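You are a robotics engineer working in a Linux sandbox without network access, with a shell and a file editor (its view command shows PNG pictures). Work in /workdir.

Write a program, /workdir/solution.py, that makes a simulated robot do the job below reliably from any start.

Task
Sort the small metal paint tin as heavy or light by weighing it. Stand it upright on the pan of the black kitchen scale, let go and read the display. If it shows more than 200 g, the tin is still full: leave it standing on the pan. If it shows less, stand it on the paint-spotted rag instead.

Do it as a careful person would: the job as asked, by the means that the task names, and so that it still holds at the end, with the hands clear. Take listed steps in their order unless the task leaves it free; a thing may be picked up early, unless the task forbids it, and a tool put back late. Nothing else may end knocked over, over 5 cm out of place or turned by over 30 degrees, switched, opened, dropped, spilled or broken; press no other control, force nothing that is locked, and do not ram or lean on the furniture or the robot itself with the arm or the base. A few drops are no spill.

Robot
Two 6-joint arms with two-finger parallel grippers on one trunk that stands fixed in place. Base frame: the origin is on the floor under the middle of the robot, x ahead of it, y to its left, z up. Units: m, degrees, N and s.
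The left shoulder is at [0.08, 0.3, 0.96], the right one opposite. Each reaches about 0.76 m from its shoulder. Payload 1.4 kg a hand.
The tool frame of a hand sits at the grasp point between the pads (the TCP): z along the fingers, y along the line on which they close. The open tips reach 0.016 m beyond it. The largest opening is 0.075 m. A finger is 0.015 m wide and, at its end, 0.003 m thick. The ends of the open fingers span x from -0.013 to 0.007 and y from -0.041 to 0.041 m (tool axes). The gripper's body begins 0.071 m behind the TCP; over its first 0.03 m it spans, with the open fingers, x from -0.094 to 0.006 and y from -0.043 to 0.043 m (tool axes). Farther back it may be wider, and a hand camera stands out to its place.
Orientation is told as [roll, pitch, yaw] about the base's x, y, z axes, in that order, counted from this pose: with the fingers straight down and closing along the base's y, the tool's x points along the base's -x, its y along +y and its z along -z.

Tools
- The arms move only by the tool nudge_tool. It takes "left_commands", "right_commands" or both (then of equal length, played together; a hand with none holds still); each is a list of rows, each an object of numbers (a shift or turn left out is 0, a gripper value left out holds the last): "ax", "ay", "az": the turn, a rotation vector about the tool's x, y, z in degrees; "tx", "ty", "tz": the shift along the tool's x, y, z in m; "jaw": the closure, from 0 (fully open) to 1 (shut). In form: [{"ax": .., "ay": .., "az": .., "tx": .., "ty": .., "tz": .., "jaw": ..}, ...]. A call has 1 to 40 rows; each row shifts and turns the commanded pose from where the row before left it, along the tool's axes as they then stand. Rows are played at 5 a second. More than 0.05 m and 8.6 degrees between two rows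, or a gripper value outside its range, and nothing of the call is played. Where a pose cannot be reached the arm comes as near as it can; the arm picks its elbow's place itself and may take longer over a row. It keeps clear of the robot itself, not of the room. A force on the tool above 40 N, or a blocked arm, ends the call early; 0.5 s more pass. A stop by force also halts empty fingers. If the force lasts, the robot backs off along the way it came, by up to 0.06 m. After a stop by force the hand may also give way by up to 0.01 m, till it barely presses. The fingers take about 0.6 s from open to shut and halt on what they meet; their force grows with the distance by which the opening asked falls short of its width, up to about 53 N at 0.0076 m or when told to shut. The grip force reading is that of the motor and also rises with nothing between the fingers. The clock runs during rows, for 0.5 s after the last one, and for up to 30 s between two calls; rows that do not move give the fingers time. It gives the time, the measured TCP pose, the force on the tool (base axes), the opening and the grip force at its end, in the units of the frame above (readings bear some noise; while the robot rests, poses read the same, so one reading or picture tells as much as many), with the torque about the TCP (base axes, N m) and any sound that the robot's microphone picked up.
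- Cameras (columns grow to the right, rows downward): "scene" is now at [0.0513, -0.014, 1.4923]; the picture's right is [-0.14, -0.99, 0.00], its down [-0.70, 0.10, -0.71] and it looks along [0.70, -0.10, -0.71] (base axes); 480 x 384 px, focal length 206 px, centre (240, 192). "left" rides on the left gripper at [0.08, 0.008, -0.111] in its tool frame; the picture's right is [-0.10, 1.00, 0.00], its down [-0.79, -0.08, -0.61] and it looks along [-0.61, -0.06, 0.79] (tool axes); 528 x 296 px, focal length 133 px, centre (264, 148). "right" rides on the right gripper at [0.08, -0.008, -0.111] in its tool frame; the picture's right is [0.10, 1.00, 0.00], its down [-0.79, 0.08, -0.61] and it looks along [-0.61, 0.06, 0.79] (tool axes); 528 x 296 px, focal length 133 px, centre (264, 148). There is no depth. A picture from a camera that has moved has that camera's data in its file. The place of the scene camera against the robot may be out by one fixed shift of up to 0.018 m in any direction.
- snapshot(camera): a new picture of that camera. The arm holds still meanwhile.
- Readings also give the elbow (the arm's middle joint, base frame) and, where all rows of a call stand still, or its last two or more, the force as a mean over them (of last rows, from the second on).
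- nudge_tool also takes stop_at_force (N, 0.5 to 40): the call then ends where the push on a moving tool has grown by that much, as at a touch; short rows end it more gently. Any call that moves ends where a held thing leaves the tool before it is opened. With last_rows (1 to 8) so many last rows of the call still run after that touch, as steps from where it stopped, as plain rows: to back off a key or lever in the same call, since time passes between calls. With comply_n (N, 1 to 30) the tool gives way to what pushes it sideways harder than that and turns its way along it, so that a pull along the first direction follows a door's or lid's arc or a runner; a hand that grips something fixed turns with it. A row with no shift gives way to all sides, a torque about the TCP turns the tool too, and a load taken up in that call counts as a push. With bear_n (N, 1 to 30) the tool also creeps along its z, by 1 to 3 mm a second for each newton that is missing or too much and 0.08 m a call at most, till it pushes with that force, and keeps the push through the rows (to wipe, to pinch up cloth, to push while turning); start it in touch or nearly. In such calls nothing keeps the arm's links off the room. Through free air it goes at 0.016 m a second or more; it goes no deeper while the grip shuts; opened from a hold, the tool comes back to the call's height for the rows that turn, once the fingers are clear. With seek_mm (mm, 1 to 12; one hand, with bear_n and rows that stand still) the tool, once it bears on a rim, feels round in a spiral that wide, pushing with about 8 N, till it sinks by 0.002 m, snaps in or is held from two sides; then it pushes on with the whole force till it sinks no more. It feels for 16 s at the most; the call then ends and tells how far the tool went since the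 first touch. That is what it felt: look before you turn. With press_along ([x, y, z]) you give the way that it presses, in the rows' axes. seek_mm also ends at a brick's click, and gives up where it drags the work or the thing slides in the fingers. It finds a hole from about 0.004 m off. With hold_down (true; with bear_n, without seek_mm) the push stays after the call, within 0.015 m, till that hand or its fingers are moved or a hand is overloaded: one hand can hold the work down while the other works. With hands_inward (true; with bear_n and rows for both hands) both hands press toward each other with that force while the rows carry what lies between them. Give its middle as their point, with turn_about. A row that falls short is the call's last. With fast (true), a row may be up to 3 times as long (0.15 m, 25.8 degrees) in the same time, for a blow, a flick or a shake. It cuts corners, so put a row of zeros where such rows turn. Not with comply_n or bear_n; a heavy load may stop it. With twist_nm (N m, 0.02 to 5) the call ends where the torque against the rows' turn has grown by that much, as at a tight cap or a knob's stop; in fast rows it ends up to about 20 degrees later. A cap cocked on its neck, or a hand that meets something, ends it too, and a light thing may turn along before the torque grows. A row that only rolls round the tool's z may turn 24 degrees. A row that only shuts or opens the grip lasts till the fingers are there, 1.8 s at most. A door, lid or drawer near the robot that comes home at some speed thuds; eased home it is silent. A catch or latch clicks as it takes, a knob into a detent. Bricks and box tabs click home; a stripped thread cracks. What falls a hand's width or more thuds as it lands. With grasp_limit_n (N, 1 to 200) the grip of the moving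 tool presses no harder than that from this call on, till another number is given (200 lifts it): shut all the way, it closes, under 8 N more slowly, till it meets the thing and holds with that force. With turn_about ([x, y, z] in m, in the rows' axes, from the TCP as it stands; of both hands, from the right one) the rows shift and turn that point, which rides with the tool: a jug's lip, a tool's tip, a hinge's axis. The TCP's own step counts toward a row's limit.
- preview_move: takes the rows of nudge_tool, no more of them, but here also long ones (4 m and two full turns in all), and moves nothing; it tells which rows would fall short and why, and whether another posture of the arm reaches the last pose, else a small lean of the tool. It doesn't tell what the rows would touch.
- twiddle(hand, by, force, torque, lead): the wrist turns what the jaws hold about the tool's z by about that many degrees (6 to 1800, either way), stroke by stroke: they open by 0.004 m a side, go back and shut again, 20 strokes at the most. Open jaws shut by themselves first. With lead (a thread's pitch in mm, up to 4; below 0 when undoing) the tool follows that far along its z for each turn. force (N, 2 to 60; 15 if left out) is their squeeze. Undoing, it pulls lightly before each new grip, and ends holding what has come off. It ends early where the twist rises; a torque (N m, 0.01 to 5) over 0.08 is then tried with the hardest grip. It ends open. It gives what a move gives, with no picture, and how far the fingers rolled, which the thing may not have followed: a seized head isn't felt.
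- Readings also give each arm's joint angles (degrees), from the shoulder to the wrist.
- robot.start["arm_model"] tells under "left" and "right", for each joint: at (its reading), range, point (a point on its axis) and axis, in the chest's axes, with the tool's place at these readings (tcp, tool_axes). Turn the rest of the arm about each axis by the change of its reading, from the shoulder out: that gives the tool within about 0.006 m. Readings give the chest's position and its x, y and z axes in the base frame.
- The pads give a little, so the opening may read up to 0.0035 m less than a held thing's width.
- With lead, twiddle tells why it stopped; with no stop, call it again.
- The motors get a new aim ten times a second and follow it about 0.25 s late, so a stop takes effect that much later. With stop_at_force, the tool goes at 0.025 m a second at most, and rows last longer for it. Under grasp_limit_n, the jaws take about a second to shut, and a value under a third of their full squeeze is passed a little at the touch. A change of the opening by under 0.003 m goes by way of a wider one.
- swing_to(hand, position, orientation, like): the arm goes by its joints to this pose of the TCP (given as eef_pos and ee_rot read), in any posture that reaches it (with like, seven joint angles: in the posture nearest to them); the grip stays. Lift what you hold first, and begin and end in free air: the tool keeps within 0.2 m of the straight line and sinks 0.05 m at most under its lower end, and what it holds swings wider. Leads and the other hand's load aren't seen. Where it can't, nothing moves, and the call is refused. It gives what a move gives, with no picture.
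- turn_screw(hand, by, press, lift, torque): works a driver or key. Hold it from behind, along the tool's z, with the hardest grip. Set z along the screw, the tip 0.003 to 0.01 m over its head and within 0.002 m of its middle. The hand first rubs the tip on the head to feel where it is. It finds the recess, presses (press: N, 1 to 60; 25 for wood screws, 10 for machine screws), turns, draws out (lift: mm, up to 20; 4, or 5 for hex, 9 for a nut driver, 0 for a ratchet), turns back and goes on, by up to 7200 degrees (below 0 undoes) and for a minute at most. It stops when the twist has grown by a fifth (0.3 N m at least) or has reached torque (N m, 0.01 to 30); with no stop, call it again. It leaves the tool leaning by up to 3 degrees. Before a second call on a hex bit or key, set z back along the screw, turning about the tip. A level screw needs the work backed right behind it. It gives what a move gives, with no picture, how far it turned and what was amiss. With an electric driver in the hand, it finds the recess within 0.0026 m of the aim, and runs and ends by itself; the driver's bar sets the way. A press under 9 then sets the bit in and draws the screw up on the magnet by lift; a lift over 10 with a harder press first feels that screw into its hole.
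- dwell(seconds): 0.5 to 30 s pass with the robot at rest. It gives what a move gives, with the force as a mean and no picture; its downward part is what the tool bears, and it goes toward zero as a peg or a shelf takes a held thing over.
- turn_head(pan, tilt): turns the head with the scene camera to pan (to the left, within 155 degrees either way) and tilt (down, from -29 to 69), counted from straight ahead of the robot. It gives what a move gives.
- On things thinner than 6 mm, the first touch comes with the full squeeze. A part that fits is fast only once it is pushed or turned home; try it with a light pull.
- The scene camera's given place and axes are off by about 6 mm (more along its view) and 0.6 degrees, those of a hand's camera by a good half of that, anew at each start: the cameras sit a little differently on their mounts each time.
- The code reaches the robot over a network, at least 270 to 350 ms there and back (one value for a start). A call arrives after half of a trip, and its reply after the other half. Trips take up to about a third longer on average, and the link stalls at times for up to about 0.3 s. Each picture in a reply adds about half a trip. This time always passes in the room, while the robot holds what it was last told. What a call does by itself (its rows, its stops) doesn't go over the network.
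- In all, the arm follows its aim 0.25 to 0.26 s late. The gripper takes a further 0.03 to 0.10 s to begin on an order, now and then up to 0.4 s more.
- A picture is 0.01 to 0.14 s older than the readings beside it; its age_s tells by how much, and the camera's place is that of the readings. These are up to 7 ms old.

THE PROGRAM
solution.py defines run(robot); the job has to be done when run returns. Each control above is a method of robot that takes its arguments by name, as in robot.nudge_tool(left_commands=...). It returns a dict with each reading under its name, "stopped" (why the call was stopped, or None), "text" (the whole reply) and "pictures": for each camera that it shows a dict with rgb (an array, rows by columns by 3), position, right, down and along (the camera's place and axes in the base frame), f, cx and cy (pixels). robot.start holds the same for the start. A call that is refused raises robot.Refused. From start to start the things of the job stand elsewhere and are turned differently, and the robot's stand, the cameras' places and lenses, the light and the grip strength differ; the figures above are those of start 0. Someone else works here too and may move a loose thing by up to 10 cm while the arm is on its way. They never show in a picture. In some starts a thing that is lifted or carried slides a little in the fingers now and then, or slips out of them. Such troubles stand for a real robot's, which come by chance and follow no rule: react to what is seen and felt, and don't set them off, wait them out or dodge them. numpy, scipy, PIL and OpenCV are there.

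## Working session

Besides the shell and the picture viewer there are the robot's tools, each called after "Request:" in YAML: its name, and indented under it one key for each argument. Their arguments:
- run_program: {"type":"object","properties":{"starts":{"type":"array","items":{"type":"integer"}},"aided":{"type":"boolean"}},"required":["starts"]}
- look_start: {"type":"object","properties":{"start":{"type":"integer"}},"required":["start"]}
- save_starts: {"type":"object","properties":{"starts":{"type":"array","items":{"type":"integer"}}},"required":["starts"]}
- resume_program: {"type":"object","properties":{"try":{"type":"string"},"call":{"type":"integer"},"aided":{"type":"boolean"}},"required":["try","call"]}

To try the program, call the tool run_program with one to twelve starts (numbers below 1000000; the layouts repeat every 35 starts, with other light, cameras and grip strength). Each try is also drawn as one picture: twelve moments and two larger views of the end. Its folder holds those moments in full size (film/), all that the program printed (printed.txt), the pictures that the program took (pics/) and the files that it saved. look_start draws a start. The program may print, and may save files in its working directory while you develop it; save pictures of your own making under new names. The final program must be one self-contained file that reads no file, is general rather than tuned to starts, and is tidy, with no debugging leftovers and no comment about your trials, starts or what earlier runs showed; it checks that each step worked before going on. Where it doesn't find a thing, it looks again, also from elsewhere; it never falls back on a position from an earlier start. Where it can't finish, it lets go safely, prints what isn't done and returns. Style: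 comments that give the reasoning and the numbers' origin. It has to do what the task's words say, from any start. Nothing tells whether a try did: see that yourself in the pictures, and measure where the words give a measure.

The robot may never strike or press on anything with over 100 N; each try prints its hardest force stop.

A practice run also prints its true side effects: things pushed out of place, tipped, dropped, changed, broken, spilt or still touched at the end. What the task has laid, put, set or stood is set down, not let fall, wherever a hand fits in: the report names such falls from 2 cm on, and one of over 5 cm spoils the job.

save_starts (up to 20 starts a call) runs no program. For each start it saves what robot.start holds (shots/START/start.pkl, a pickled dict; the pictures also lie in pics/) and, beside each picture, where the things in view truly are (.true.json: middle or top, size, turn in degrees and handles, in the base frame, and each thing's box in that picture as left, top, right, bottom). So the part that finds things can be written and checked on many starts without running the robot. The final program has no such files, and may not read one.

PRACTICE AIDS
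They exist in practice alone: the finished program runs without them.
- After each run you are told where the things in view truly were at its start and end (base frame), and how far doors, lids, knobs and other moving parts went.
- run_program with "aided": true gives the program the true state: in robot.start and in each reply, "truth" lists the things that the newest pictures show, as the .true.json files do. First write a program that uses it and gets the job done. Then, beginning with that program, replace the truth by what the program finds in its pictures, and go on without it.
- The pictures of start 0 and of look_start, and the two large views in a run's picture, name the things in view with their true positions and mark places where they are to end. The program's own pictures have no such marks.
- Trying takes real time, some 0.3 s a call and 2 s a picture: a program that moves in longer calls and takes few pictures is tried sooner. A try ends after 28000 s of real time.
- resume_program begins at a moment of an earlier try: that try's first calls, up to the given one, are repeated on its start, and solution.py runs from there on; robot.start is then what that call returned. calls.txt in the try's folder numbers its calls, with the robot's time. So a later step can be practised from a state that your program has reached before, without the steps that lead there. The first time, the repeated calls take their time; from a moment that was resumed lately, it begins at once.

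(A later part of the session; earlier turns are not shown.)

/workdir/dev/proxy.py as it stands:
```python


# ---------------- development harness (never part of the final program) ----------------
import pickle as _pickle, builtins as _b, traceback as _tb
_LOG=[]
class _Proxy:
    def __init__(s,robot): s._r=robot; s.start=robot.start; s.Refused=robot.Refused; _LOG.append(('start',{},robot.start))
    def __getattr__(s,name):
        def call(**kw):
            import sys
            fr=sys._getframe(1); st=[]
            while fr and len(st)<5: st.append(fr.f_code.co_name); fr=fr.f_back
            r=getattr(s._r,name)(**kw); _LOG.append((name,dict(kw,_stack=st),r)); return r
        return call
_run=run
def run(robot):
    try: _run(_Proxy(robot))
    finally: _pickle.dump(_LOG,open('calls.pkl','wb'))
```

```bash
cd /workdir && ls dev && cat dev/build.sh && cat dev/p1.py
```

```text
base.py
build.sh
cells.pkl
data.py
dig.pkl
e1.py
e2.py
e3.py
e4.py
fing.py
fr.py
kin.py
lag.py
mk_reads.py
mont.py
ov.py
p1.py
p2.py
p2_old.py
p3.py
p4.py
proxy.py
reads.pkl
sol.py
summ.py
t1.py
t10.py
t11.py
t12.py
t13.py
t14.py
t15.py
t16.py
t17.py
t18.py
t19.py
t2.py
t3.py
t4.py
t5.py
t6.py
t7.py
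t8.py
t9.py
topdown.py
trace.py
vis.py
x1.py
x2.py
x3.py
cd /workdir; cat dev/p1.py dev/p2.py dev/p3.py dev/p4.py > dev/sol.py; cat dev/sol.py dev/trace.py $1 dev/proxy.py > solution.py
"""Weigh the paint tin on the kitchen scale; leave it there if heavy, else stand it on the rag.

The head camera gives rough places. The hand's readings are off by up to 2 cm and some
degrees, so all fine work is guided by the hand camera: it sees the tin, the scale and the
fingers in one frame, in which that error cancels. Lengths are in metres, in the base frame.
"""
from collections import namedtuple

import cv2
import numpy as np
from scipy.optimize import least_squares
from scipy.spatial.transform import Rotation

LIMIT_G = 200                   # from the task: more than this is a full tin
UP = np.array([0.0, 0.0, 1.0])

# The room and its things, as measured. Only sizes are kept here: places are always looked for.
COUNTER_Z = 0.87
WORK_MIDDLE = np.array([0.68, 0.0])     # the part of the counter that the arms can reach ...
WORK_SPAN = np.array([0.26, 0.50])      # ... and how far it runs to either side
TIN_RADIUS, TIN_HEIGHT = 0.035, 0.073
STRIPE, LABEL_TOP = (0.005, 0.009), 0.065  # a blue stripe starts the label, a dark rim ends it
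LID_DOT = 0.011                         # radius of the dab of blue on the lid
SCALE_HALF = np.array([0.11, 0.085])    # scale axes: x runs from the display to the back
SCALE_HEIGHT = 0.018
PAN_X, PAN_HALF = 0.018, 0.07
DISPLAY_X, DISPLAY_HALF = -0.087, np.array([0.0125, 0.031])
RAG_HALF = 0.15

# Outline of an open finger as the hand camera sees it (tool frame): two points on the inner
# edge, then three on the outer one.
FINGER = np.array([[-0.0423, 0.0375, -0.04], [-0.0085, 0.0375, 0.012], [0.006, 0.0404, 0.014],
                   [0.006, 0.045, -0.012], [0.006, 0.052, -0.0285]])

Tin = namedtuple("Tin", "foot axis")
Scale = namedtuple("Scale", "top axes")     # middle of the top face; axes as columns
Rag = namedtuple("Rag", "middle axes")


class Trouble(Exception):
    """A step did not work out; the text tells what was seen or felt."""


# ------------------------------------------------------------------ geometry and fitting

def unit(v):
    return v / np.linalg.norm(v, axis=-1, keepdims=True)


def turn(vector):
    """Rotation matrix of a rotation vector (radians)."""
    return cv2.Rodrigues(np.asarray(vector, float))[0]


def turn_of(matrix):
    return Rotation.from_matrix(matrix).as_rotvec()


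def angle_between(a, b):
    return np.degrees(np.arccos(np.clip(a @ b, -1, 1)))


def climb(score, start, spread, rounds):
    """Cross-entropy search for the highest score near start; score takes one guess per row."""
    rng = np.random.default_rng(0)
    best = np.array(start, float)
    for _ in range(rounds):
        guesses = best + spread * rng.standard_normal((300, len(best)))
        guesses[0] = best
        top = guesses[np.argsort(-score(guesses))[:25]]
        best, spread = top[:4].mean(0), 0.7 * top.std(0) + 0.3 * spread
    return best, float(score(best[None])[0])


def search(score, middle, span, spread, widths, batches):
    """Best fit of a model within middle +- span, and its score.

    score(guesses, width) compares the picture `width` pixels inside and outside the model's
    edges. Wide comparisons find the neighbourhood and narrow ones the exact place. Several
    distinct candidates are followed up, since the best rough guess may be a look-alike.
    """
    rng = np.random.default_rng(0)
    guesses = middle + span * rng.uniform(-1, 1, (batches, 3000, len(middle)))
    scores = np.concatenate([score(batch, widths[0]) for batch in guesses])
    guesses = guesses.reshape(-1, len(middle))
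    fits = []
    for _ in range(4):
        best = guesses[np.argmax(scores)]
        scores[(np.abs(guesses - best) <= 2 * spread).all(1)] = -np.inf
        for stage, width in enumerate(widths):
            best, value = climb(lambda g: score(g, width), best, spread * 0.7 ** stage, 7)
        fits.append((value, best))
    value, best = max(fits, key=lambda fit: fit[0])
    return best, value


class View:
    """A picture with its camera. Contrasts are taken between logarithms, so that neither the
    brightness nor the colour cast of the camera matters."""

    def __init__(self, picture, shift=0.0):
        self.rgb = picture["rgb"].astype("f4")
        self.eye = np.array(picture["position"]) + shift
        self.axes = np.array([picture["right"], picture["down"], picture["along"]])
        self.focal, self.centre = picture["f"], np.array([picture["cx"], picture["cy"]])
        soft = cv2.GaussianBlur(self.rgb, (0, 0), 0.6) + 20     # 20 levels drown the grain in black
        light, warmth = np.log(soft.mean(2)), np.log(soft[..., 0] / soft[..., 2])
        self.usual_light = np.median(light)
        self.planes = np.dstack([light, warmth, np.ones_like(light)])   # third: 1 where it counts

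    def pixel(self, points):
        ray = (points - self.eye) @ self.axes.T
        return self.centre + self.focal * ray[..., :2] / np.maximum(ray[..., 2:], 1e-3)

    def sample(self, pixels, image=None):
        """Values at a 2-D array of pixels; zero outside the picture."""
        image = self.planes if image is None else image
        return cv2.remap(image, (pixels - 0.5).astype("f4"), None, cv2.INTER_LINEAR)

    def contrast(self, points, along, outward, width):
        """Gain in light and in warmth on stepping outward over an edge, and whether it is seen."""
        pixels = self.pixel(points)
        normal = unit(self.pixel(points + 1e-3 * along) - pixels + 1e-9)[..., ::-1] * [1, -1]
        side = (normal * (self.pixel(points + 1e-3 * outward) - pixels)).sum(-1, keepdims=True)
        step = width * np.sign(side) * normal
        inner, outer = self.sample(pixels - step), self.sample(pixels + step)
        gain = outer - inner
        return gain[..., 0], gain[..., 1], np.minimum(inner[..., 2], outer[..., 2])


def camera_shift(pictures, mount, mount_axes):
    """How far a hand camera sits from its given place (tool frame), from the open fingers'
    outline. The shift is some millimetres, more than the fingers' clearance round the tin."""
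    views = [View(dict(p, position=mount, right=mount_axes[0], down=mount_axes[1],
                       along=mount_axes[2])) for p in pictures]
    light = [cv2.GaussianBlur(view.rgb.mean(2), (0, 0), 0.7) for view in views]
    steps = np.linspace(0.05, 0.95, 12)[:, None]

    def score(shifts):
        total = 0
        for view, image in zip(views, light):
            for side in (1, -1):
                corners = view.pixel(FINGER * [1, side, 1] - shifts[:, None])
                for a, b in ((0, 1), (2, 3), (3, 4)):
                    edge = (corners[:, b] - corners[:, a])[:, None]
                    pixels = corners[:, a, None] + steps * edge
                    out = 1.3 * side * unit(edge[..., ::-1] * [1, -1])
                    gain = view.sample(pixels + out, image) - view.sample(pixels - out, image)
                    total = total + np.tanh(gain / 80).mean(1)
        return total

    return climb(score, np.zeros(3), np.full(3, 0.004), 10)[0]


# ------------------------------------------------------------------ the tin

def tin_score(view, foot, axis, width):
    """Agreement of the picture with tins at these poses: up to 1 for each side, the blue stripe
    and the label's top, and 0.7 for the dot on the lid."""
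    foot, axis = foot[:, None], axis[:, None]
    height = ((view.eye - foot) * axis).sum(2)
    front = view.eye - foot - height[..., None] * axis
    distance = np.linalg.norm(front, axis=2)
    front = unit(front)
    across = np.cross(axis, front)

    def spoke(angle):
        return np.cos(angle)[..., None] * front + np.sin(angle)[..., None] * across

    total = 0
    limb = np.arccos(np.minimum(TIN_RADIUS / distance, 0.9))
    levels = np.r_[STRIPE[0] + 0.001, STRIPE[1] - 0.001, np.linspace(0.013, LABEL_TOP + 0.003, 12)]
    for side in (1, -1):
        out = spoke(side * limb)
        light, warmth, seen = view.contrast(foot + TIN_RADIUS * out + levels[:, None] * axis, axis, out, width)
        total += (np.tanh(np.hypot(light, 2 * np.maximum(warmth, 0)) / 0.45) * seen).mean(1)
        total += 0.5 * (np.tanh(warmth / 0.5) * seen)[:, :2].mean(1)     # the stripe's ends
    arc = np.linspace(-0.85, 0.85, 14) * limb
    rim, along = TIN_RADIUS * spoke(arc), spoke(arc + np.pi / 2)
    _, warmth, seen = view.contrast(foot + rim + STRIPE[0] * axis, along, -axis, width)
    total += (np.tanh(warmth / 0.5) * seen).mean(1)
    light, _, seen = view.contrast(foot + rim + STRIPE[1] * axis, along, axis, width)
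    total += 0.5 * (np.tanh(light / 0.5) * seen).mean(1)
    light, _, seen = view.contrast(foot + rim + LABEL_TOP * axis, along, axis, width)
    total += (np.tanh(-light / 0.4) * seen).mean(1)
    skyline = np.sign(TIN_HEIGHT - height)[..., None] * rim      # from above it is the far rim
    light, _, seen = view.contrast(foot + skyline + TIN_HEIGHT * axis, along, axis, width)
    total += 0.7 * (np.tanh(light / 0.5) * seen).mean(1)
    # A mesh pot or a finger has such edges too, but is dark where the label is white.
    white = np.median(view.sample(view.pixel(foot + rim + 0.045 * axis)), axis=1)
    total *= 0.5 + 0.5 * np.tanh((white[:, 0] - view.usual_light + 0.5) / 0.2)
    lid, ring = foot + TIN_HEIGHT * axis, LID_DOT * spoke(np.arange(8) * np.pi / 4)
    dot, metal = view.sample(view.pixel(lid + 0.4 * ring)), view.sample(view.pixel(lid + 1.7 * ring))
    blue = np.tanh((np.minimum(metal[..., 1], white[:, 1:2]) - dot[..., 1]) / 0.4)
    from_above = np.clip(4 * (height - TIN_HEIGHT) / distance, 0, 1)
    return total + 1.5 * (blue * dot[..., 2] * from_above).mean(1)


def fit_tin(view, guess, span, lean=0.06):
    """The tin within span of the guess in a hand camera's picture, and its score. Its apparent
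    size gives the range. lean (radians) is the doubt about its axis."""
    def axis(poses):
        return unit(guess.axis + poses[:, 3:] @ np.eye(2, 3))

    def score(poses, width):
        doubt = 0.03 * ((poses[:, 3:] / lean) ** 2).sum(1)
        return tin_score(view, poses[:, :3], axis(poses), width) - doubt

    spread = np.array([0.004, 0.004, 0.004, lean / 2, lean / 2])
    pose, value = search(score, np.r_[guess.foot, 0, 0], np.r_[span, lean, lean], spread,
                         (2.2, 1.2), 4 if max(span) > 0.05 else 1)
    return Tin(pose[:3], axis(pose[None])[0]), value


def spot_tin(view, scale):
    """The tin anywhere on the counter or the scale in the head camera's picture, and its score.
    It is too small there to give a range, so it is taken to stand on what lies under it."""
    def foot(xy):
        return np.c_[xy, COUNTER_Z + SCALE_HEIGHT * (gap_to_scale(xy, scale) == 0)]

    def score(xy, width):
        return tin_score(view, foot(xy), np.tile(UP, (len(xy), 1)), width)

    xy, value = search(score, WORK_MIDDLE, WORK_SPAN, np.full(2, 0.005), (1.3, 1.0), 8)
    return Tin(foot(xy[None])[0], UP), value


# ------------------------------------------------------------------ the scale

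def gap_to_scale(xy, scale):
    """Level distance of points from the scale's outline; 0 over it."""
    local = (xy - scale.top[:2]) @ scale.axes[:2, :2]
    return np.linalg.norm(np.maximum(np.abs(local) - SCALE_HALF, 0), axis=-1)


def pan_of(scale):
    return scale.top + PAN_X * scale.axes[:, 0]


def on_pan(tin, scale):
    """Whether the tin's whole foot is on the pan, with 5 mm to spare for the error of seeing."""
    return np.abs((tin.foot - pan_of(scale)) @ scale.axes)[:2].max() < PAN_HALF - TIN_RADIUS - 0.005


def edge_score(view, middle, axes, half, depth, width, warmth=False):
    """How much lighter the picture is outside these rectangles than inside, from -1 to 1. They
    are the tops of slabs of that depth, whose outline is the foot of a side facing the camera."""
    total = 0
    steps = np.linspace(-0.85, 0.85, 10)[:, None]       # short of the rounded corners
    for k, side in ((0, 1), (0, -1), (1, 1), (1, -1)):
        out, along = side * axes[:, None, :, k], axes[:, None, :, 1 - k]
        edge = middle[:, None] + half[k] * out
        facing = ((view.eye - edge) * out).sum(2, keepdims=True) > 0
        points = edge + steps * half[1 - k] * along - depth * facing * UP
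        lighter, warmer, seen = view.contrast(points, along, out, width)
        total += (np.tanh(warmer / 0.2 if warmth else lighter / 0.5) * seen).mean(1) / 4
    return total


def scale_score(view, top, axes, width):
    """Up to 1 for the black body's outline and 0.5 for the pale display in it."""
    display = top + DISPLAY_X * axes[:, :, 0]
    return (edge_score(view, top, axes, SCALE_HALF, SCALE_HEIGHT, width)
            - 0.5 * edge_score(view, display, axes, DISPLAY_HALF, 0, width))


def spot_scale(view):
    """The scale anywhere on the counter in the head camera's picture, and its score."""
    def scales(poses):
        top = np.c_[poses[:, :2], np.full(len(poses), COUNTER_Z + SCALE_HEIGHT)]
        return top, Rotation.from_rotvec(poses[:, 2:] * UP).as_matrix()

    pose, value = search(lambda poses, width: scale_score(view, *scales(poses), width),
                         np.r_[WORK_MIDDLE, 0], np.r_[WORK_SPAN, 1.2], np.array([0.012, 0.012, 0.1]),
                         (5, 2, 1), 4)
    return Scale(*(part[0] for part in scales(pose[None]))), value


def fit_scale(view, guess, span):
    """The scale within span of the guess in a hand camera's picture, and its score. It may seem
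    to lean by the error of the hand's readings, some 0.05 rad."""
    def scales(poses):
        return poses[:, :3], Rotation.from_rotvec(poses[:, 3:]).as_matrix() @ guess.axes

    def score(poses, width):
        doubt = 0.01 * ((poses[:, 3:5] / 0.05) ** 2).sum(1) + 0.01 * ((poses[:, 2] - guess.top[2]) / 0.015) ** 2
        return scale_score(view, *scales(poses), width) - doubt

    pose, value = search(score, np.r_[guess.top, 0, 0, 0], np.r_[span, 0.04, 0.04, 0.15],
                         np.array([0.008, 0.008, 0.005, 0.025, 0.025, 0.04]), (10, 4, 1.5), 3)
    return Scale(*(part[0] for part in scales(pose[None]))), value
```

```bash
cd /workdir && cat dev/p2.py
```

```text
# ------------------------------------------------------------------ the display

# Pen strokes of plain bold numerals: each pair of figures is a point, x 0..6 and y 0..9 downward.
NUMERALS = ["20 40 51 63 66 58 49 29 18 06 03 11 20", "01 30 39|09 69", "01 20 40 61 62 54 17 09 69",
            "01 10 50 61 53 34 55 66 68 39 08 07", "59 50 40 06 07 67", "50 00 04 23 54 66 58 39 08",
            "51 40 10 01 03 07 18 39 58 66 54 33 14 05", "00 60 61 35 29",
            "34 13 01 10 50 61 53 34 05 08 39 68 65 34", "08 29 49 58 66 62 51 30 01 04 15 45 64"]
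CELL = (24, 30)     # a numeral's pitch and height in pixels, in the display's proportions


def numeral_picture(strokes):
    big = np.zeros((CELL[1] * 8, CELL[0] * 8), "u1")
    for stroke in strokes.split("|"):
        points = np.array([[int(x), int(y)] for x, y in stroke.split()]) * 22 + [30, 21]
        cv2.polylines(big, [points.astype("i4")], False, 255, 40)
    return cv2.GaussianBlur(cv2.resize(big, CELL, interpolation=cv2.INTER_AREA).astype("f4"), (0, 0), 1.4)


def display_ink(view, scale):
    """The display seen square on at 2 pixels a millimetre, 0 for ground and 1 for ink; None
    where it isn't wholly in view."""
    def frames(poses):
        return (scale.top + DISPLAY_X * scale.axes[:, 0] + poses[:, :3],
                Rotation.from_rotvec(poses[:, 3:]).as_matrix() @ scale.axes)

    pose, _ = climb(lambda poses: -edge_score(view, *frames(poses), DISPLAY_HALF, 0, 1.2),
                    np.zeros(6), np.array([0.002] * 3 + [0.015] * 3), 10)
    middle, axes = (part[0] for part in frames(pose[None]))
    x, y = np.meshgrid(*(np.arange(half, -half, -0.0005) for half in DISPLAY_HALF - 0.0012), indexing="ij")
    pixels = view.pixel(middle + np.dstack([x, y]) @ axes[:, :2].T)
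    if view.sample(pixels)[..., 2].min() < 0.99:
        return None
    grey = view.sample(pixels, view.rgb).mean(2) + 1
    ground = cv2.blur(cv2.morphologyEx(grey, cv2.MORPH_CLOSE, np.ones((17, 17), "u1")), (9, 9))
    ink = np.maximum(1 - grey / ground, 0)
    return ink / max(np.percentile(ink, 98), 0.1)


def read_grams(view, scale):
    """The number in front of the display's "g", or None where it isn't clearly legible."""
    ink = display_ink(view, scale)
    if ink is None:
        return None
    # Blur darkens the display's border, so the outer 3 mm and the outer millimetre don't count.
    dark = np.pad(ink[6:-6, 2:-2] > 0.55, ((6, 6), (2, 2)))
    columns = np.flatnonzero(dark.sum(0) >= 3)
    if len(columns) < 20:
        return None
    space = np.argmax(np.diff(columns))             # the widest gap parts number and unit
    left, right = columns[0], columns[space] + 1
    rows = 2 + np.flatnonzero((ink[2:-2, left + 4:right] > 0.55).sum(1) >= 3)
    if len(rows) < 12:
        return None
    zoom = CELL[1] / (rows[-1] + 1 - rows[0])
    count = max(1, round((right - left) * zoom / CELL[0] + 0.12))      # 0.12: the side bearings
    ink = cv2.resize(ink, None, fx=zoom, fy=zoom)
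    patterns = [numeral_picture(strokes) for strokes in NUMERALS]
    grams = 0
    for place in range(count):
        middle = ((left + right) / 2 * zoom + (place - (count - 1) / 2) * CELL[0],
                  (rows[0] + rows[-1] + 1) / 2 * zoom)
        cell = cv2.getRectSubPix(ink, (CELL[0] + 5, CELL[1] + 4), (middle[0] - 0.5, middle[1] - 0.5))
        likeness = [cv2.matchTemplate(cell, pattern, cv2.TM_CCOEFF_NORMED).max() for pattern in patterns]
        if max(likeness) < 0.6:
            return None
        grams = 10 * grams + int(np.argmax(likeness))
    return grams


# ------------------------------------------------------------------ the rag and the bare counter

def counter_grid(middle, span, step):
    x, y = np.meshgrid(*(np.arange(m - s, m + s + 1e-6, step) for m, s in zip(middle, span)), indexing="ij")
    return np.dstack([x, y, np.full_like(x, COUNTER_Z)])


def clutter(view):
    """The counter as a 5 mm grid, and where something covers it: all things here, even the clear
    jug, are greyer than the wood, which fills well over a quarter of the grid. The nearest 8 cm
    are left out, where wooden drawers or the floor could pass for the counter."""
    grid = counter_grid(WORK_MIDDLE, WORK_SPAN - [0.08, 0], 0.005)
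    warmth = view.sample(view.pixel(grid))[..., 1]
    return grid, warmth < np.percentile(warmth, 75) - 0.14


def bare_spots(view):
    """Places with nothing but wood for 5.5 cm around: the tin's radius and 2 cm of doubt."""
    grid, covered = clutter(view)
    room = 0.005 * cv2.distanceTransform(np.pad(~covered, 1).astype("u1"), cv2.DIST_L2, 5)[1:-1, 1:-1]
    return grid[::3, ::3][room[::3, ::3] > 0.055]


def spot_rag(view):
    """The rag in the head camera's picture, and its score: a pale square that is greyer than
    the wood round it and has spots of colour. The painted sheets are half its size."""
    patch = counter_grid((0, 0), (0.12, 0.12), 0.015)[..., :2].reshape(-1, 2)
    grid, covered = clutter(view)
    wood = np.median(view.sample(view.pixel(grid))[~covered], axis=0)

    def squares(poses):
        middle = np.c_[poses[:, :2], np.full(len(poses), COUNTER_Z)]
        return middle, Rotation.from_rotvec(poses[:, 2:] * UP).as_matrix()

    def score(poses, width):
        middle, axes = squares(poses)
        inside = view.sample(view.pixel(middle[:, None] + patch @ axes[:, :, :2].transpose(0, 2, 1)))
        pale = ((inside[..., 0] > wood[0] - 0.1) & (inside[..., 1] < wood[1] - 0.1)).mean(1)
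        spotted = np.tanh(inside[..., 1].std(1) / 0.05)
        return pale ** 2 * spotted * edge_score(view, middle, axes, (RAG_HALF, RAG_HALF), 0, width, True)

    pose, value = search(score, np.array([0.75, 0, 0]), np.array([0.25, 0.6, np.pi / 4]),
                         np.array([0.015, 0.015, 0.1]), (5, 2), 4)
    return Rag(*(part[0] for part in squares(pose[None]))), value


def depth_in_rag(points, rag):
    """How far points lie inside the rag's edge; below zero outside it."""
    return RAG_HALF - np.abs((points - rag.middle) @ rag.axes)[..., :2].max(-1)


def obstacles(view, rag):
    """Covered places beside the rag. Patches under 100 square centimetres are low things like
    the palette, which the hand passes over."""
    grid, covered = clutter(view)
    _, patch, figures, _ = cv2.connectedComponentsWithStats(covered.astype("u1"))
    large = figures[patch, cv2.CC_STAT_AREA] * 0.005 ** 2 > 0.01
    return grid[covered & large & (depth_in_rag(grid, rag) < -0.025)]
```

```bash
cd /workdir && cat dev/p3.py
```

```text
# ------------------------------------------------------------------ the arm

JOINTS = [0, 1, 3, 4, 5, 6]     # the readings list a third joint that this arm doesn't have
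# Degrees by which each joint trails its command in free air (measured). Uncorrected, that is
# 1.5 cm of height between going up and going down.
FRICTION = np.array([0.13, 0.68, 0.5, 0.42, 0.17, 0.12])
STIFFNESS = np.array([80, 80, 80, 10, 10, 10])      # N m per radian (measured): 1 N sinks the hand by 7 mm
FLIP = np.diag([-1.0, 1.0, -1.0])       # the tool's axes at roll = pitch = yaw = 0


class Arm:
    """One arm with its hand camera. A pose is (TCP, tool axes as columns), as the motors read it."""

    def __init__(self, robot, side):
        self.robot, self.side = robot, side
        start, model = robot.start, robot.start["arm_model"][side]
        chest, frame = np.array(start["chest position"]), np.array(start["chest axes"])
        self.zero = np.array(model["at"])[JOINTS]
        self.pivots = chest + np.array(model["point"])[JOINTS] @ frame
        self.hinges = unit(np.array(model["axis"])[JOINTS] @ frame)
        self.tool = (chest + model["tcp"] @ frame,
                     Rotation.from_matrix((model["tool_axes"] @ frame).T).as_matrix())
        self.base = self.pivots[0] * [1, 1, 0]
        upper, fore = np.diff(self.pivots[1:4], axis=0)
        self.length = np.linalg.norm(upper) + np.linalg.norm(fore)
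        # The elbow stays bent by 12 degrees: straighter, it gains 3 mm and loses control.
        self.limits = np.array(model["range"])[JOINTS].T + [[2], [-2]]
        self.limits[0, 2] = self.zero[2] - angle_between(unit(upper), unit(fore)) + 12

        self.shut = False
        self.note(start)
        self.aim_at_rest()
        picture = start["pictures"][side]
        self.mount = (picture["position"] - self.tcp) @ self.axes
        self.mount_axes = np.array([picture[key] for key in ("right", "down", "along")]) @ self.axes
        self.shift = None               # of the camera on its mount; found at the first look
        self.offset = np.zeros(3)       # from a place as the head sees it to the same as this arm reads it

    # --- kinematics

    def forward(self, joints):
        position, axes = self.tool
        for pivot, hinge, angle in list(zip(self.pivots, self.hinges, np.radians(joints - self.zero)))[::-1]:
            rotation = turn(hinge * angle)
            position, axes = pivot + rotation @ (position - pivot), rotation @ axes
        return position, axes

    def solve(self, position, axes, near):
        """Joint angles that come nearest to a pose."""
        def miss(joints):
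            there, turned = self.forward(joints)
            return 1e3 * np.r_[there - position, 0.3 * (turned - axes).ravel()]

        near = np.clip(near, self.limits[0] + 0.01, self.limits[1] - 0.01)
        return least_squares(miss, near, bounds=self.limits, xtol=1e-6).x

    def posture(self):
        """The present joint angles, taken from the pose, which is read more finely."""
        return self.solve(self.tcp, self.axes, self.joints)

    def bracing(self, joints, load):
        """Degrees by which the commands must lead for the joints to bear a load (newtons)."""
        rise = [self.forward(joints + np.degrees(change))[0][2] for change in 1e-4 * np.eye(6)]
        lever = (np.array(rise) - self.forward(joints)[0][2]) / 1e-4
        return np.degrees(load * lever / STIFFNESS)

    def outward(self, point):
        return unit((point - self.base) * [1, 1, 0])

    def swing_between(self, a, b):
        a, b = self.outward(a), self.outward(b)
        return np.arctan2(np.cross(a, b)[2], a @ b)

    def facing(self, point, tilt):
        """Tool axes for reaching straight out to a point, the fingers `tilt` degrees off plumb."""
        swing = self.swing_between(self.base + [1, 0, 0], point)
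        return turn(swing * UP) @ turn([0, -np.radians(tilt), 0]) @ FLIP

    def reaches(self, position, axes):
        """Whether the wrist is within the arm's length less 8 mm, an elbow bend of 20 degrees."""
        wrist = position + axes @ ((self.pivots[3] - self.tool[0]) @ self.tool[1])
        shoulder = (self.base + self.pivots[1, 2] * UP
                    + np.linalg.norm((self.pivots[1] - self.pivots[0])[:2]) * self.outward(position))
        return np.linalg.norm(wrist - shoulder) < self.length - 0.008

    # --- moving

    def note(self, reply):
        self.tcp = np.array(reply[self.side + "_eef_pos"])
        self.axes = Rotation.from_euler("xyz", reply[self.side + "_ee_rot"], degrees=True).as_matrix() @ FLIP
        self.joints = np.array(reply[self.side + "_joint angles"])[JOINTS]
        self.width = reply[self.side + "_grip_width"]

    def aim_at_rest(self):
        """At the start and after a stop the robot's commanded pose is the measured one."""
        self.aim, self.commanded = (self.tcp, self.axes), self.posture()
        self.lead = np.zeros(6)         # degrees by which the commands allow for friction
        self.load = 0.0                 # newtons that they allow for

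    def play(self, rows):
        reply = self.robot.nudge_tool(**{self.side + "_commands": rows})
        self.note(reply)
        if reply["stopped"] or "out of reach" in reply["text"]:
            self.aim_at_rest()
        if reply["stopped"]:
            raise Trouble(reply["stopped"])

    def command(self, joint_path):
        """Play rows that put the commanded pose at these joint angles in turn."""
        rows = []
        for goal in joint_path:
            # A row may span 5 cm and 8.6 degrees: 4 cm, and 8 degrees of all joints, is within it.
            parts = 1 + int(max(np.linalg.norm(self.forward(goal)[0] - self.aim[0]) / 0.04,
                                np.linalg.norm(turn_of(self.aim[1].T @ self.forward(goal)[1])) / 0.13))
            for joints in np.linspace(self.commanded, goal, parts + 1)[1:]:
                (position, axes), (there, turned) = self.aim, self.forward(joints)
                step = np.r_[(there - position) @ axes, np.degrees(turn_of(axes.T @ turned))]
                rows.append(dict(zip(("tx", "ty", "tz", "ax", "ay", "az"), step.tolist())))
                self.aim, self.commanded = (there, turned), joints
        rows.append({})     # a still row lets the joints come to rest
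        for first in range(0, len(rows), 40):
            self.play(rows[first:first + 40])

    def move(self, position, axes, step=0.03, more_load=0.0):
        """Go to a pose, swinging round the shoulder and reaching in or out at an even rate, so
        that no joint turns back on the way. Each joint's command leads by its friction and by
        what the load bends it; more_load is taken up little by little on the way."""
        swing = self.swing_between(self.tcp, position)
        shift = self.base + turn(-swing * UP) @ (position - self.base) - self.tcp
        rotation = turn_of(turn(-swing * UP) @ axes @ self.axes.T)
        count = int(np.ceil(max(np.linalg.norm(position - self.tcp) / step, 1e-3,
                                np.degrees(abs(swing) + np.linalg.norm(rotation)) / 5)))
        first = joints = settled = self.posture()
        lag = self.lead = self.commanded - first - self.bracing(first, self.load)
        path = []
        for part in np.arange(1, count + 1) / count:
            swung = turn(part * swing * UP)
            joints = self.solve(self.base + swung @ (self.tcp + part * shift - self.base),
                                swung @ turn(part * rotation) @ self.axes, joints)
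            way = np.sign(joints - settled) * (np.abs(joints - settled) > FRICTION / 4)
            # A joint that now sticks harder than usual needs that much lead for a short way; but
            # 0.7 degrees more at the most, or the push on an obstacle would grow and grow.
            sticking = np.where(np.abs(joints - first) < 1.5, way * lag, 0)
            self.lead = np.where(way != 0, way * np.clip(sticking, FRICTION, FRICTION + 0.7), self.lead)
            settled = np.where(way != 0, joints, settled)
            path.append(settled + self.lead + self.bracing(settled, self.load + part * more_load))
        self.load += more_load
        self.command(path)

    def feel_load(self):
        """Take the load from how far the joints trail their commands beyond their friction."""
        joints = self.posture()
        per_newton = self.bracing(joints, 1.0)
        self.load = (self.commanded - joints - self.lead) @ per_newton / (per_newton @ per_newton)

    def sidestep(self, distance):
        """Go that far to the left by the first joint alone, which leaves the height as it is."""
        swung = turn(UP * distance / np.linalg.norm((self.tcp - self.base)[:2]))
        self.move(self.base + swung @ (self.tcp - self.base), swung @ self.axes)

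    def relax(self):
        """Stop pressing, so that the hand stays where it is when the fingers open."""
        self.load = 0.0
        self.command(np.linspace(self.commanded, self.posture(), 5)[1:])

    def grip(self, shut):
        self.shut = shut
        self.play([{"jaw": float(shut)}])

    def holds(self):
        """The fingers are shut on something as wide as the tin; the pads give up to 3.5 mm."""
        return self.shut and 0.063 < self.width < 0.0735

    def drawn_in(self, toward):
        """A pose short of the counter's edge and above all that stands on it."""
        return self.base + 0.29 * self.outward(toward) + 1.03 * UP, self.facing(toward, 45)

    # --- looking

    def look(self):
        picture = self.robot.snapshot(camera=self.side)["pictures"][self.side]
        if self.shift is None:
            pictures = [self.robot.start["pictures"][self.side], picture]
            self.shift = camera_shift(pictures, self.mount, self.mount_axes)
        return View(picture, self.axes @ self.shift)
```

```bash
cd /workdir && cat dev/p4.py; cat dev/trace.py; cat dev/proxy.py; cat dev/x3.py
```

```text
# ------------------------------------------------------------------ planning a move

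# The hand reaches farther the nearer to level it is, but its camera, which hangs under the
# wrist, then comes closer to the counter. So the least tilt that reaches is taken.
TILTS = range(45, 70, 3)
LENS_HEIGHT = 0.033             # the camera's housing ends 1 cm under the lens; the rest is for doubt
CARRY_Z = COUNTER_Z + 0.041     # the tin's foot passes 2 cm over the scale
PAN_SLACK = 0.018               # half of the room that the tin has on the pan

Plan = namedtuple("Plan", "arm tilt goal")


def grip_pose(arm, tin, tilt):
    """The pose that holds a tin 6 mm behind the pads' middle, well above its centre of mass and
    high enough up to keep the camera off what the tin stands on."""
    axes = arm.facing(tin.foot, tilt)
    lean = (tin.axis @ axes[:, 1]) * axes[:, 1]
    axes = turn(np.cross(UP, lean)) @ axes          # the pads lie flat on the tin's sides
    height = max(0.050, LENS_HEIGHT - (axes @ (arm.mount + [0, 0, 0.006]))[2])
    return tin.foot + height * tin.axis + 0.006 * axes[:, 2], axes


def can_hold(arm, foot, tilt, scale):
    """Whether the arm can hold the tin at this place and draw back 8 cm from it, with its
    camera 4 cm aside of the scale or well above it."""
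    if not arm.reaches(*grip_pose(arm, Tin(foot + arm.offset, UP), tilt)):
        return False
    position, axes = grip_pose(arm, Tin(foot, UP), tilt)
    lens = position + axes @ arm.mount
    track = lens - np.linspace(0, 0.08, 5)[:, None] * arm.outward(foot)
    return gap_to_scale(track[:, :2], scale).min() > 0.04 or lens[2] > scale.top[2] + LENS_HEIGHT - 0.001


def can_deliver(arm, goal, tilt, scale):
    return all(can_hold(arm, foot, tilt, scale) for foot in (np.r_[goal[:2], CARRY_Z], goal))


def plan_move(arms, foot, goal, slack, scale):
    """The arm and tilt that take the tin from foot to goal, or None. The farther the arm must
    stretch, the more of the slack is used to bring the goal toward it."""
    for tilt in TILTS:
        for arm in arms:
            nearer = goal - slack * (tilt - TILTS[0]) / (TILTS[-1] - TILTS[0]) * arm.outward(goal)
            if can_hold(arm, foot, tilt, scale) and can_deliver(arm, nearer, tilt, scale):
                return Plan(arm, tilt, nearer)
    return None


def plan_handover(arms, foot, goal, slack, scale, view):
    """The move to a bare spot from which the other arm can go on to the goal: the one that
    stretches the arms least, a degree of tilt weighing as much as 10 cm of way."""
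    choices = []
    for spot in bare_spots(view):
        first = plan_move(arms, foot, spot, 0, scale)
        second = first and plan_move(arms, spot, goal, slack, scale)
        if second:
            choices.append((first.tilt + second.tilt + 10 * np.linalg.norm(spot - foot), first))
    if not choices:
        raise Trouble("no arm reaches that far")
    return min(choices, key=lambda choice: choice[0])[1]


def place_on_rag(arms, rag, scale, view):
    """The place deepest in the rag that an arm reaches with 6 cm of room on either side of its
    hand. The rag may lie so far back that only a strip at its edge is within reach."""
    spots = counter_grid(rag.middle[:2], (1.5 * RAG_HALF, 1.5 * RAG_HALF), 0.006).reshape(-1, 3)
    depth, blocked = depth_in_rag(spots, rag), obstacles(view, rag)
    # Of places about equally deep, the one nearer to the scale is taken.
    merit = np.minimum(depth, TIN_RADIUS + 0.015) - 0.1 * np.linalg.norm(spots - scale.top, axis=1)
    for spot in spots[[index for index in np.argsort(-merit) if depth[index] > 0.012]]:
        for arm in arms:
            hand = spot - np.linspace(0, 0.2, 9)[:, None, None] * arm.outward(spot)
            if (can_deliver(arm, spot, TILTS[-1], scale)
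                    and (np.linalg.norm(blocked - hand, axis=2) > 0.06).all()):
                return spot
    raise Trouble("no place on the rag is within reach")


# ------------------------------------------------------------------ the job

# Each lies between the scores of the thing itself and those of look-alikes. Where the tin is
# only followed from one picture to the next there are no look-alikes, and less will do.
SURE_TIN, FOLLOWED_TIN, SURE_SCALE, SURE_RAG = 2.75, 2.1, 0.62, 0.33
ROUNDS = 12     # the longest way, with two handovers, takes six; the rest is for mishaps


class Job:
    def __init__(self, robot):
        self.robot = robot
        self.arms = [Arm(robot, side) for side in ("right", "left")]
        self.head = None
        self.grams = None

    # --- the head's view

    def head_view(self, direction=(5, 45)):
        if direction != self.head:
            self.robot.turn_head(pan=direction[0], tilt=direction[1])
            self.head = direction
        return View(self.robot.snapshot(camera="scene")["pictures"]["scene"])

    def look_round(self):
        """Pictures with the arms drawn in; then from other angles, with the arms swung aside."""
        for aside, direction in ((0, (5, 45)), (0.5, (20, 50)), (0.5, (-15, 38))):
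            for arm in self.arms:
                self.park(arm, aside)
            yield self.head_view(direction)

    def survey(self):
        for view in self.look_round():
            scale, sure = spot_scale(view)
            if sure > SURE_SCALE:
                tin, sure = spot_tin(view, scale)
                if sure > SURE_TIN:
                    return view, tin, scale
        raise Trouble("the scale and an upright tin are not both in sight")

    def find_rag(self):
        for view in self.look_round():
            rag, sure = spot_rag(view)
            if sure > SURE_RAG:
                return view, rag
        raise Trouble("the rag is not in sight")

    # --- getting clear

    def park(self, arm, aside=0.0):
        """Bring the empty hand back by the way it came: out from round the tin, up, in, aside."""
        out = arm.outward(arm.tcp)
        if (arm.tcp - arm.base) @ out > 0.38 and arm.tcp[2] < 1.0:
            arm.move(arm.tcp - 0.05 * out + 0.012 * UP, arm.axes, 0.01)
            arm.move(np.r_[(arm.tcp - 0.04 * out)[:2], 1.03], arm.facing(arm.tcp, 45))
        for toward in (arm.tcp, arm.base + [1, aside * np.sign(arm.base[1]), 0]):
            position, axes = arm.drawn_in(toward)
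            if np.linalg.norm(position - arm.tcp) > 0.025:
                arm.move(position, axes)

    def let_go(self):
        """Open the hands; what is still between the fingers is first stood down on the spot."""
        for arm in self.arms:
            if arm.shut and arm.width > 0.02:
                self.set_down(arm, arm.tcp[2] - 0.02)
            elif arm.shut:
                arm.grip(False)

    # --- taking the tin

    def approach(self, arm, tin, scale):
        """Look down on the tin from 20 cm off. Gives it as the arm reads it, and so ties the
        arm's readings to the head's view. That needs the tin to be where the head saw it."""
        foot = tin.foot + arm.offset
        arm.move(*arm.drawn_in(foot))
        arm.move(foot - 0.13 * arm.outward(foot) + 0.15 * UP, arm.facing(foot, 45))
        seen, sure = fit_tin(arm.look(), Tin(foot, UP), (0.06, 0.06, 0.035), 0.12)
        again, sure_again = spot_tin(self.head_view(self.head), scale)
        if sure_again > SURE_TIN and np.linalg.norm(again.foot - tin.foot) > 0.012:
            raise Trouble("the head sees the tin in another place")
        if sure < SURE_TIN or np.linalg.norm((seen.foot - tin.foot)[:2]) > 0.045:
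            raise Trouble("the hand camera doesn't see the tin where the head did")
        arm.offset = seen.foot - tin.foot
        return seen

    def follow(self, arm, tin, lean=0.06):
        """The tin in a new picture, within 2 cm of where it is expected."""
        seen, sure = fit_tin(arm.look(), tin, (0.02, 0.02, 0.02), lean)
        if sure < FOLLOWED_TIN or np.linalg.norm((seen.foot - tin.foot)[:2]) > 0.025:
            raise Trouble("the hand camera has lost the tin")
        return seen

    def line_up(self, arm, tin, tilt, back, play):
        """Bring the open fingers to `back` short of the grip, till the picture shows them within
        `play` of it sideways. Twice that will do if the joints stick."""
        for attempt in range(8):
            position, axes = grip_pose(arm, tin, tilt)
            out = arm.outward(tin.foot)
            error = position - back * out - arm.tcp
            left = error @ np.cross(UP, out)
            allowed = 1 if attempt < 5 else 2
            if attempt == 0 or abs(error[2]) > allowed * (play + 0.003):
                arm.move(position - back * out, axes, 0.015)
            elif abs(left) > allowed * play:
                arm.sidestep(left)
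            else:
                return tin
            tin = self.follow(arm, tin)
        raise Trouble("the fingers don't line up with the tin")

    def take(self, arm, tin, tilt):
        """Slide the fingers round the tin and shut them. Gives the tin as it is then held."""
        tin = self.line_up(arm, tin, tilt, 0.07, 0.005)
        tin = self.line_up(arm, tin, tilt, 0.032, 0.0013)   # the fingers clear it by 2.5 mm a side
        for _ in range(4):
            out = arm.outward(arm.tcp)
            error = grip_pose(arm, tin, tilt)[0] - arm.tcp
            if error @ out < 0.005:
                break
            arm.move(arm.tcp + (error @ out) * out + error[2] * UP, arm.axes, 0.006)
            tin = self.follow(arm, tin)
        else:
            raise Trouble("the fingers don't get round the tin")
        arm.grip(True)
        if not arm.holds():
            raise Trouble(f"the fingers shut to {arm.width:.3f} m, which is not the tin")
        return self.follow(arm, tin)

    # --- carrying and setting down

    def bring(self, arm, held, foot, axes, step, more_load=0.0):
        """Bring the held tin's foot to a place, with the tool at these axes swung toward it.
        The tin is looked at after each move: if it hangs lower, the hand goes higher."""
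        axes = turn(arm.swing_between(arm.base + np.cross(axes[:, 1], UP), foot) * UP) @ axes
        for _ in range(3):
            before = (arm.tcp, arm.axes)
            arm.move(foot + axes @ arm.axes.T @ (arm.tcp - held.foot), axes, step, more_load)
            if not arm.holds():
                raise Trouble("the tin has left the fingers")
            arm.feel_load()
            turned, more_load = arm.axes @ before[1].T, 0.0
            held = self.follow(arm, Tin(arm.tcp + turned @ (held.foot - before[0]), turned @ held.axis), 0.12)
            if abs(held.foot[2] - foot[2]) < 0.007:
                break
        if held.foot[2] < foot[2] - 0.015:
            raise Trouble("the tin doesn't come up high enough to pass over the scale")
        return held

    def carry(self, arm, held, goal, axes):
        """Carry the tin to above the goal: 2 cm to try how it hangs, then 9 cm at a time."""
        start, end = held.foot, np.r_[goal[:2], CARRY_Z] + arm.offset
        way = np.linalg.norm(end - start)
        for gone in np.linspace(min(0.02, way), way, 1 + int(np.ceil(max(way - 0.02, 0) / 0.09))):
            held = self.bring(arm, held, np.r_[(start + gone * unit(end - start))[:2], end[2]], axes, 0.02)
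        return held

    def set_down(self, arm, height):
        """Lower the tin till it stands, expected at this height of the TCP, and let go. The force
        reading is too noisy for that; but the hand stops sinking while its command goes on."""
        position, axes = arm.tcp.copy(), arm.axes
        for position[2] in min(position[2] - 0.004, height + 0.004) - 0.006 * np.arange(9):
            arm.move(position, axes, 0.004)
            if arm.tcp[2] - position[2] > 0.008:
                break
        arm.relax()
        arm.grip(False)

    def move_tin(self, view, tin, scale, goal, slack=0.0):
        """Stand the tin at the goal or, if no one arm can, where the other can take it over."""
        plan = plan_move(self.arms, tin.foot, goal, slack, scale)
        if plan is None:
            plan = plan_handover(self.arms, tin.foot, goal, slack, scale, view)
            goal, slack = plan.goal, 0.0
        arm = plan.arm
        seen = self.approach(arm, tin, scale)
        plan = plan_move([arm], tin.foot, goal, slack, scale)
        if plan is None:
            raise Trouble("the way is longer than it looked")
        held = self.take(arm, seen, plan.tilt)
        arm.offset = held.foot - tin.foot

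        # A tin that seems to lean by less than the readings' error stands plumb: carry it so.
        axes = arm.axes if angle_between(held.axis, UP) < 9 else arm.facing(held.foot, plan.tilt)
        # Higher up the arm reaches 12 mm less far. The limit weight is the first guess of the load.
        lifted = np.r_[tin.foot[:2], CARRY_Z] + arm.offset - 0.012 * arm.outward(held.foot)
        held = self.bring(arm, held, lifted, axes, 0.006, LIMIT_G * 0.00981)
        goal = plan.goal
        held = self.carry(arm, held, goal, axes)

        if gap_to_scale(goal[:2], scale) == 0:
            again, sure = spot_scale(self.head_view(self.head))
            if sure > SURE_SCALE and np.linalg.norm(again.top - scale.top) > 0.02:
                print("The scale has been moved.")
                goal = pan_of(again) - PAN_SLACK / 2 * arm.outward(again.top)
                goal = goal if can_deliver(arm, goal, plan.tilt, again) else tin.foot
                held = self.carry(arm, held, goal, axes)
        self.set_down(arm, arm.tcp[2] + goal[2] + arm.offset[2] - held.foot[2])

    # --- weighing

    def read_scale(self, tin, scale):
        """Read the display with the nearer hand's camera, the open fingers short of the tin and
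        above the scale, till two pictures from different places agree."""
        arm = min(self.arms, key=lambda arm: np.linalg.norm(scale.top - arm.base))
        foot = self.approach(arm, tin, scale).foot
        scale, readings = Scale(scale.top + arm.offset, scale.axes), []
        for back, up in ((0.075, 0.085), (0.065, 0.07), (0.08, 0.065), (0.07, 0.055), (0.09, 0.08)):
            position = foot - back * arm.outward(foot) + up * UP
            # The steeper the hand, the more squarely its camera looks down on the display.
            tilt = next((t for t in range(36, 60, 3) if arm.reaches(position, arm.facing(foot, t))), 60)
            arm.move(position, arm.facing(foot, tilt), 0.015)
            view = arm.look()
            seen, sure = fit_scale(view, scale, (0.04, 0.04, 0.015))
            grams = read_grams(view, seen) if sure > SURE_SCALE else None
            if grams and grams in readings:
                return grams
            readings.append(grams)
        raise Trouble(f"the display gives no clear weight: {readings}")

    # --- the whole

    def step(self):
        """Clear the hands, look how things stand and do what comes next; True if nothing does."""
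        self.let_go()
        view, tin, scale = self.survey()
        if self.grams is not None and self.grams <= LIMIT_G:
            view, rag = self.find_rag()
            if depth_in_rag(tin.foot, rag) > 0.005:
                return True
            self.move_tin(view, tin, scale, place_on_rag(self.arms, rag, scale, view))
        elif not on_pan(tin, scale):
            self.move_tin(view, tin, scale, pan_of(scale), PAN_SLACK)
        elif self.grams is None:
            self.grams = self.read_scale(tin, scale)
            print(f"The display shows {self.grams} g.")
        else:
            return True
        return False

    def sort(self):
        for _ in range(ROUNDS):
            try:
                if self.step():
                    print("Done: the tin is", "full and stands on the pan." if self.grams > LIMIT_G
                          else "light and stands on the rag.")
                    return
            except (Trouble, self.robot.Refused) as trouble:
                print("Looking again:", trouble)
        print("Not done: the tin", "is not weighed." if self.grams is None
              else f"weighs {self.grams} g but is not seen standing where it belongs.")
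        try:
            self.let_go()
            for arm in self.arms:
                self.park(arm)
        except (Trouble, self.robot.Refused) as trouble:
            print("The hands may not be clear:", trouble)


def run(robot):
    Job(robot).sort()


# ---------------- development harness (never part of the final program) ----------------
def _note(*a):
    np.set_printoptions(precision=1,suppress=True,linewidth=200)
    ck=[r['clock'] for n,kw,r in _LOG if isinstance(r,dict) and r.get('clock') is not None][-1]
    print('%3d %5.1f'%(len(_LOG)-1,ck),*a,file=open('notes.txt','a'))
def _true():
    T={}
    for n,kw,r in _LOG:
        for t in (r.get('truth') or []) if isinstance(r,dict) else []: T[t['name']]=t
    return T
def _wrap(owner,name,after):
    f=owner[name] if isinstance(owner,dict) else getattr(owner,name)
    def g(*a,**k):
        r=f(*a,**k); np.set_printoptions(precision=1,suppress=True,linewidth=200); after(r,*a,**k); return r
    if isinstance(owner,dict): owner[name]=g
    else: setattr(owner,name,g)
_ARM=[None]
def _t_look(r,arm): _ARM[0]=arm
def _t_fit(r,*a,**k):
    import sys
    arm=_ARM[0]; tin,sure=r; o=arm.outward(arm.tcp); B=np.array([o,np.cross(UP,o),UP]); tt=_true().get('small enamel tin')
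    who=[n for n in (sys._getframe(i).f_code.co_name for i in range(2,6)) if n in('approach','line_up','take','bring')][0]
    _note(who[:5].ljust(5),arm.side[0],B@(tin.foot-arm.tcp)*1e3,np.degrees(B@tin.axis)[:2],'%.2f'%sure,('w %.4f N %.1f'%(arm.width,arm.load)) if arm.shut else '',('T %s %s'%((np.array(tt['centre'])*1e3).astype(int),tt['tilt'])) if tt else '')
def _t_tin(r,view,scale):
    T=_true(); d=r[0].foot-pan_of(scale); tr=''
    if 'small enamel tin' in T and 'kitchen scale pan' in T: tr=(np.array(T['small enamel tin']['centre'])-T['kitchen scale pan']['top'])[:2]*1e3
    _note('HEAD tin %.2f'%r[1],d[:2]*1e3,tr)
_wrap(Arm,'look',_t_look); _wrap(globals(),'fit_tin',_t_fit); _wrap(globals(),'spot_tin',_t_tin)
_wrap(globals(),'spot_scale',lambda r,v:_note('HEAD scale %.2f'%r[1],r[0].top[:2]*1e3))
_wrap(globals(),'spot_rag',lambda r,v:_note('HEAD rag %.2f'%r[1],r[0].middle[:2]*1e3))
_wrap(globals(),'fit_scale',lambda r,*a:_note('scale %.2f'%r[1]))
_wrap(globals(),'read_grams',lambda r,*a:_note('read',r))
_wrap(Job,'take',lambda r,j,arm,tin,tilt:_note('TAKEN',arm.side,tilt,arm.offset*1e3))
_wrap(Job,'set_down',lambda r,j,arm,h:_note('DOWN %.1f'%((arm.tcp[2]-h)*1e3)))


# ---------------- development harness (never part of the final program) ----------------
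import pickle as _pickle, builtins as _b, traceback as _tb
_LOG=[]
class _Proxy:
    def __init__(s,robot): s._r=robot; s.start=robot.start; s.Refused=robot.Refused; _LOG.append(('start',{},robot.start))
    def __getattr__(s,name):
        def call(**kw):
            import sys
            fr=sys._getframe(1); st=[]
            while fr and len(st)<5: st.append(fr.f_code.co_name); fr=fr.f_back
            r=getattr(s._r,name)(**kw); _LOG.append((name,dict(kw,_stack=st),r)); return r
        return call
_run=run
def run(robot):
    try: _run(_Proxy(robot))
    finally: _pickle.dump(_LOG,open('calls.pkl','wb'))

LIMIT_G=330
```

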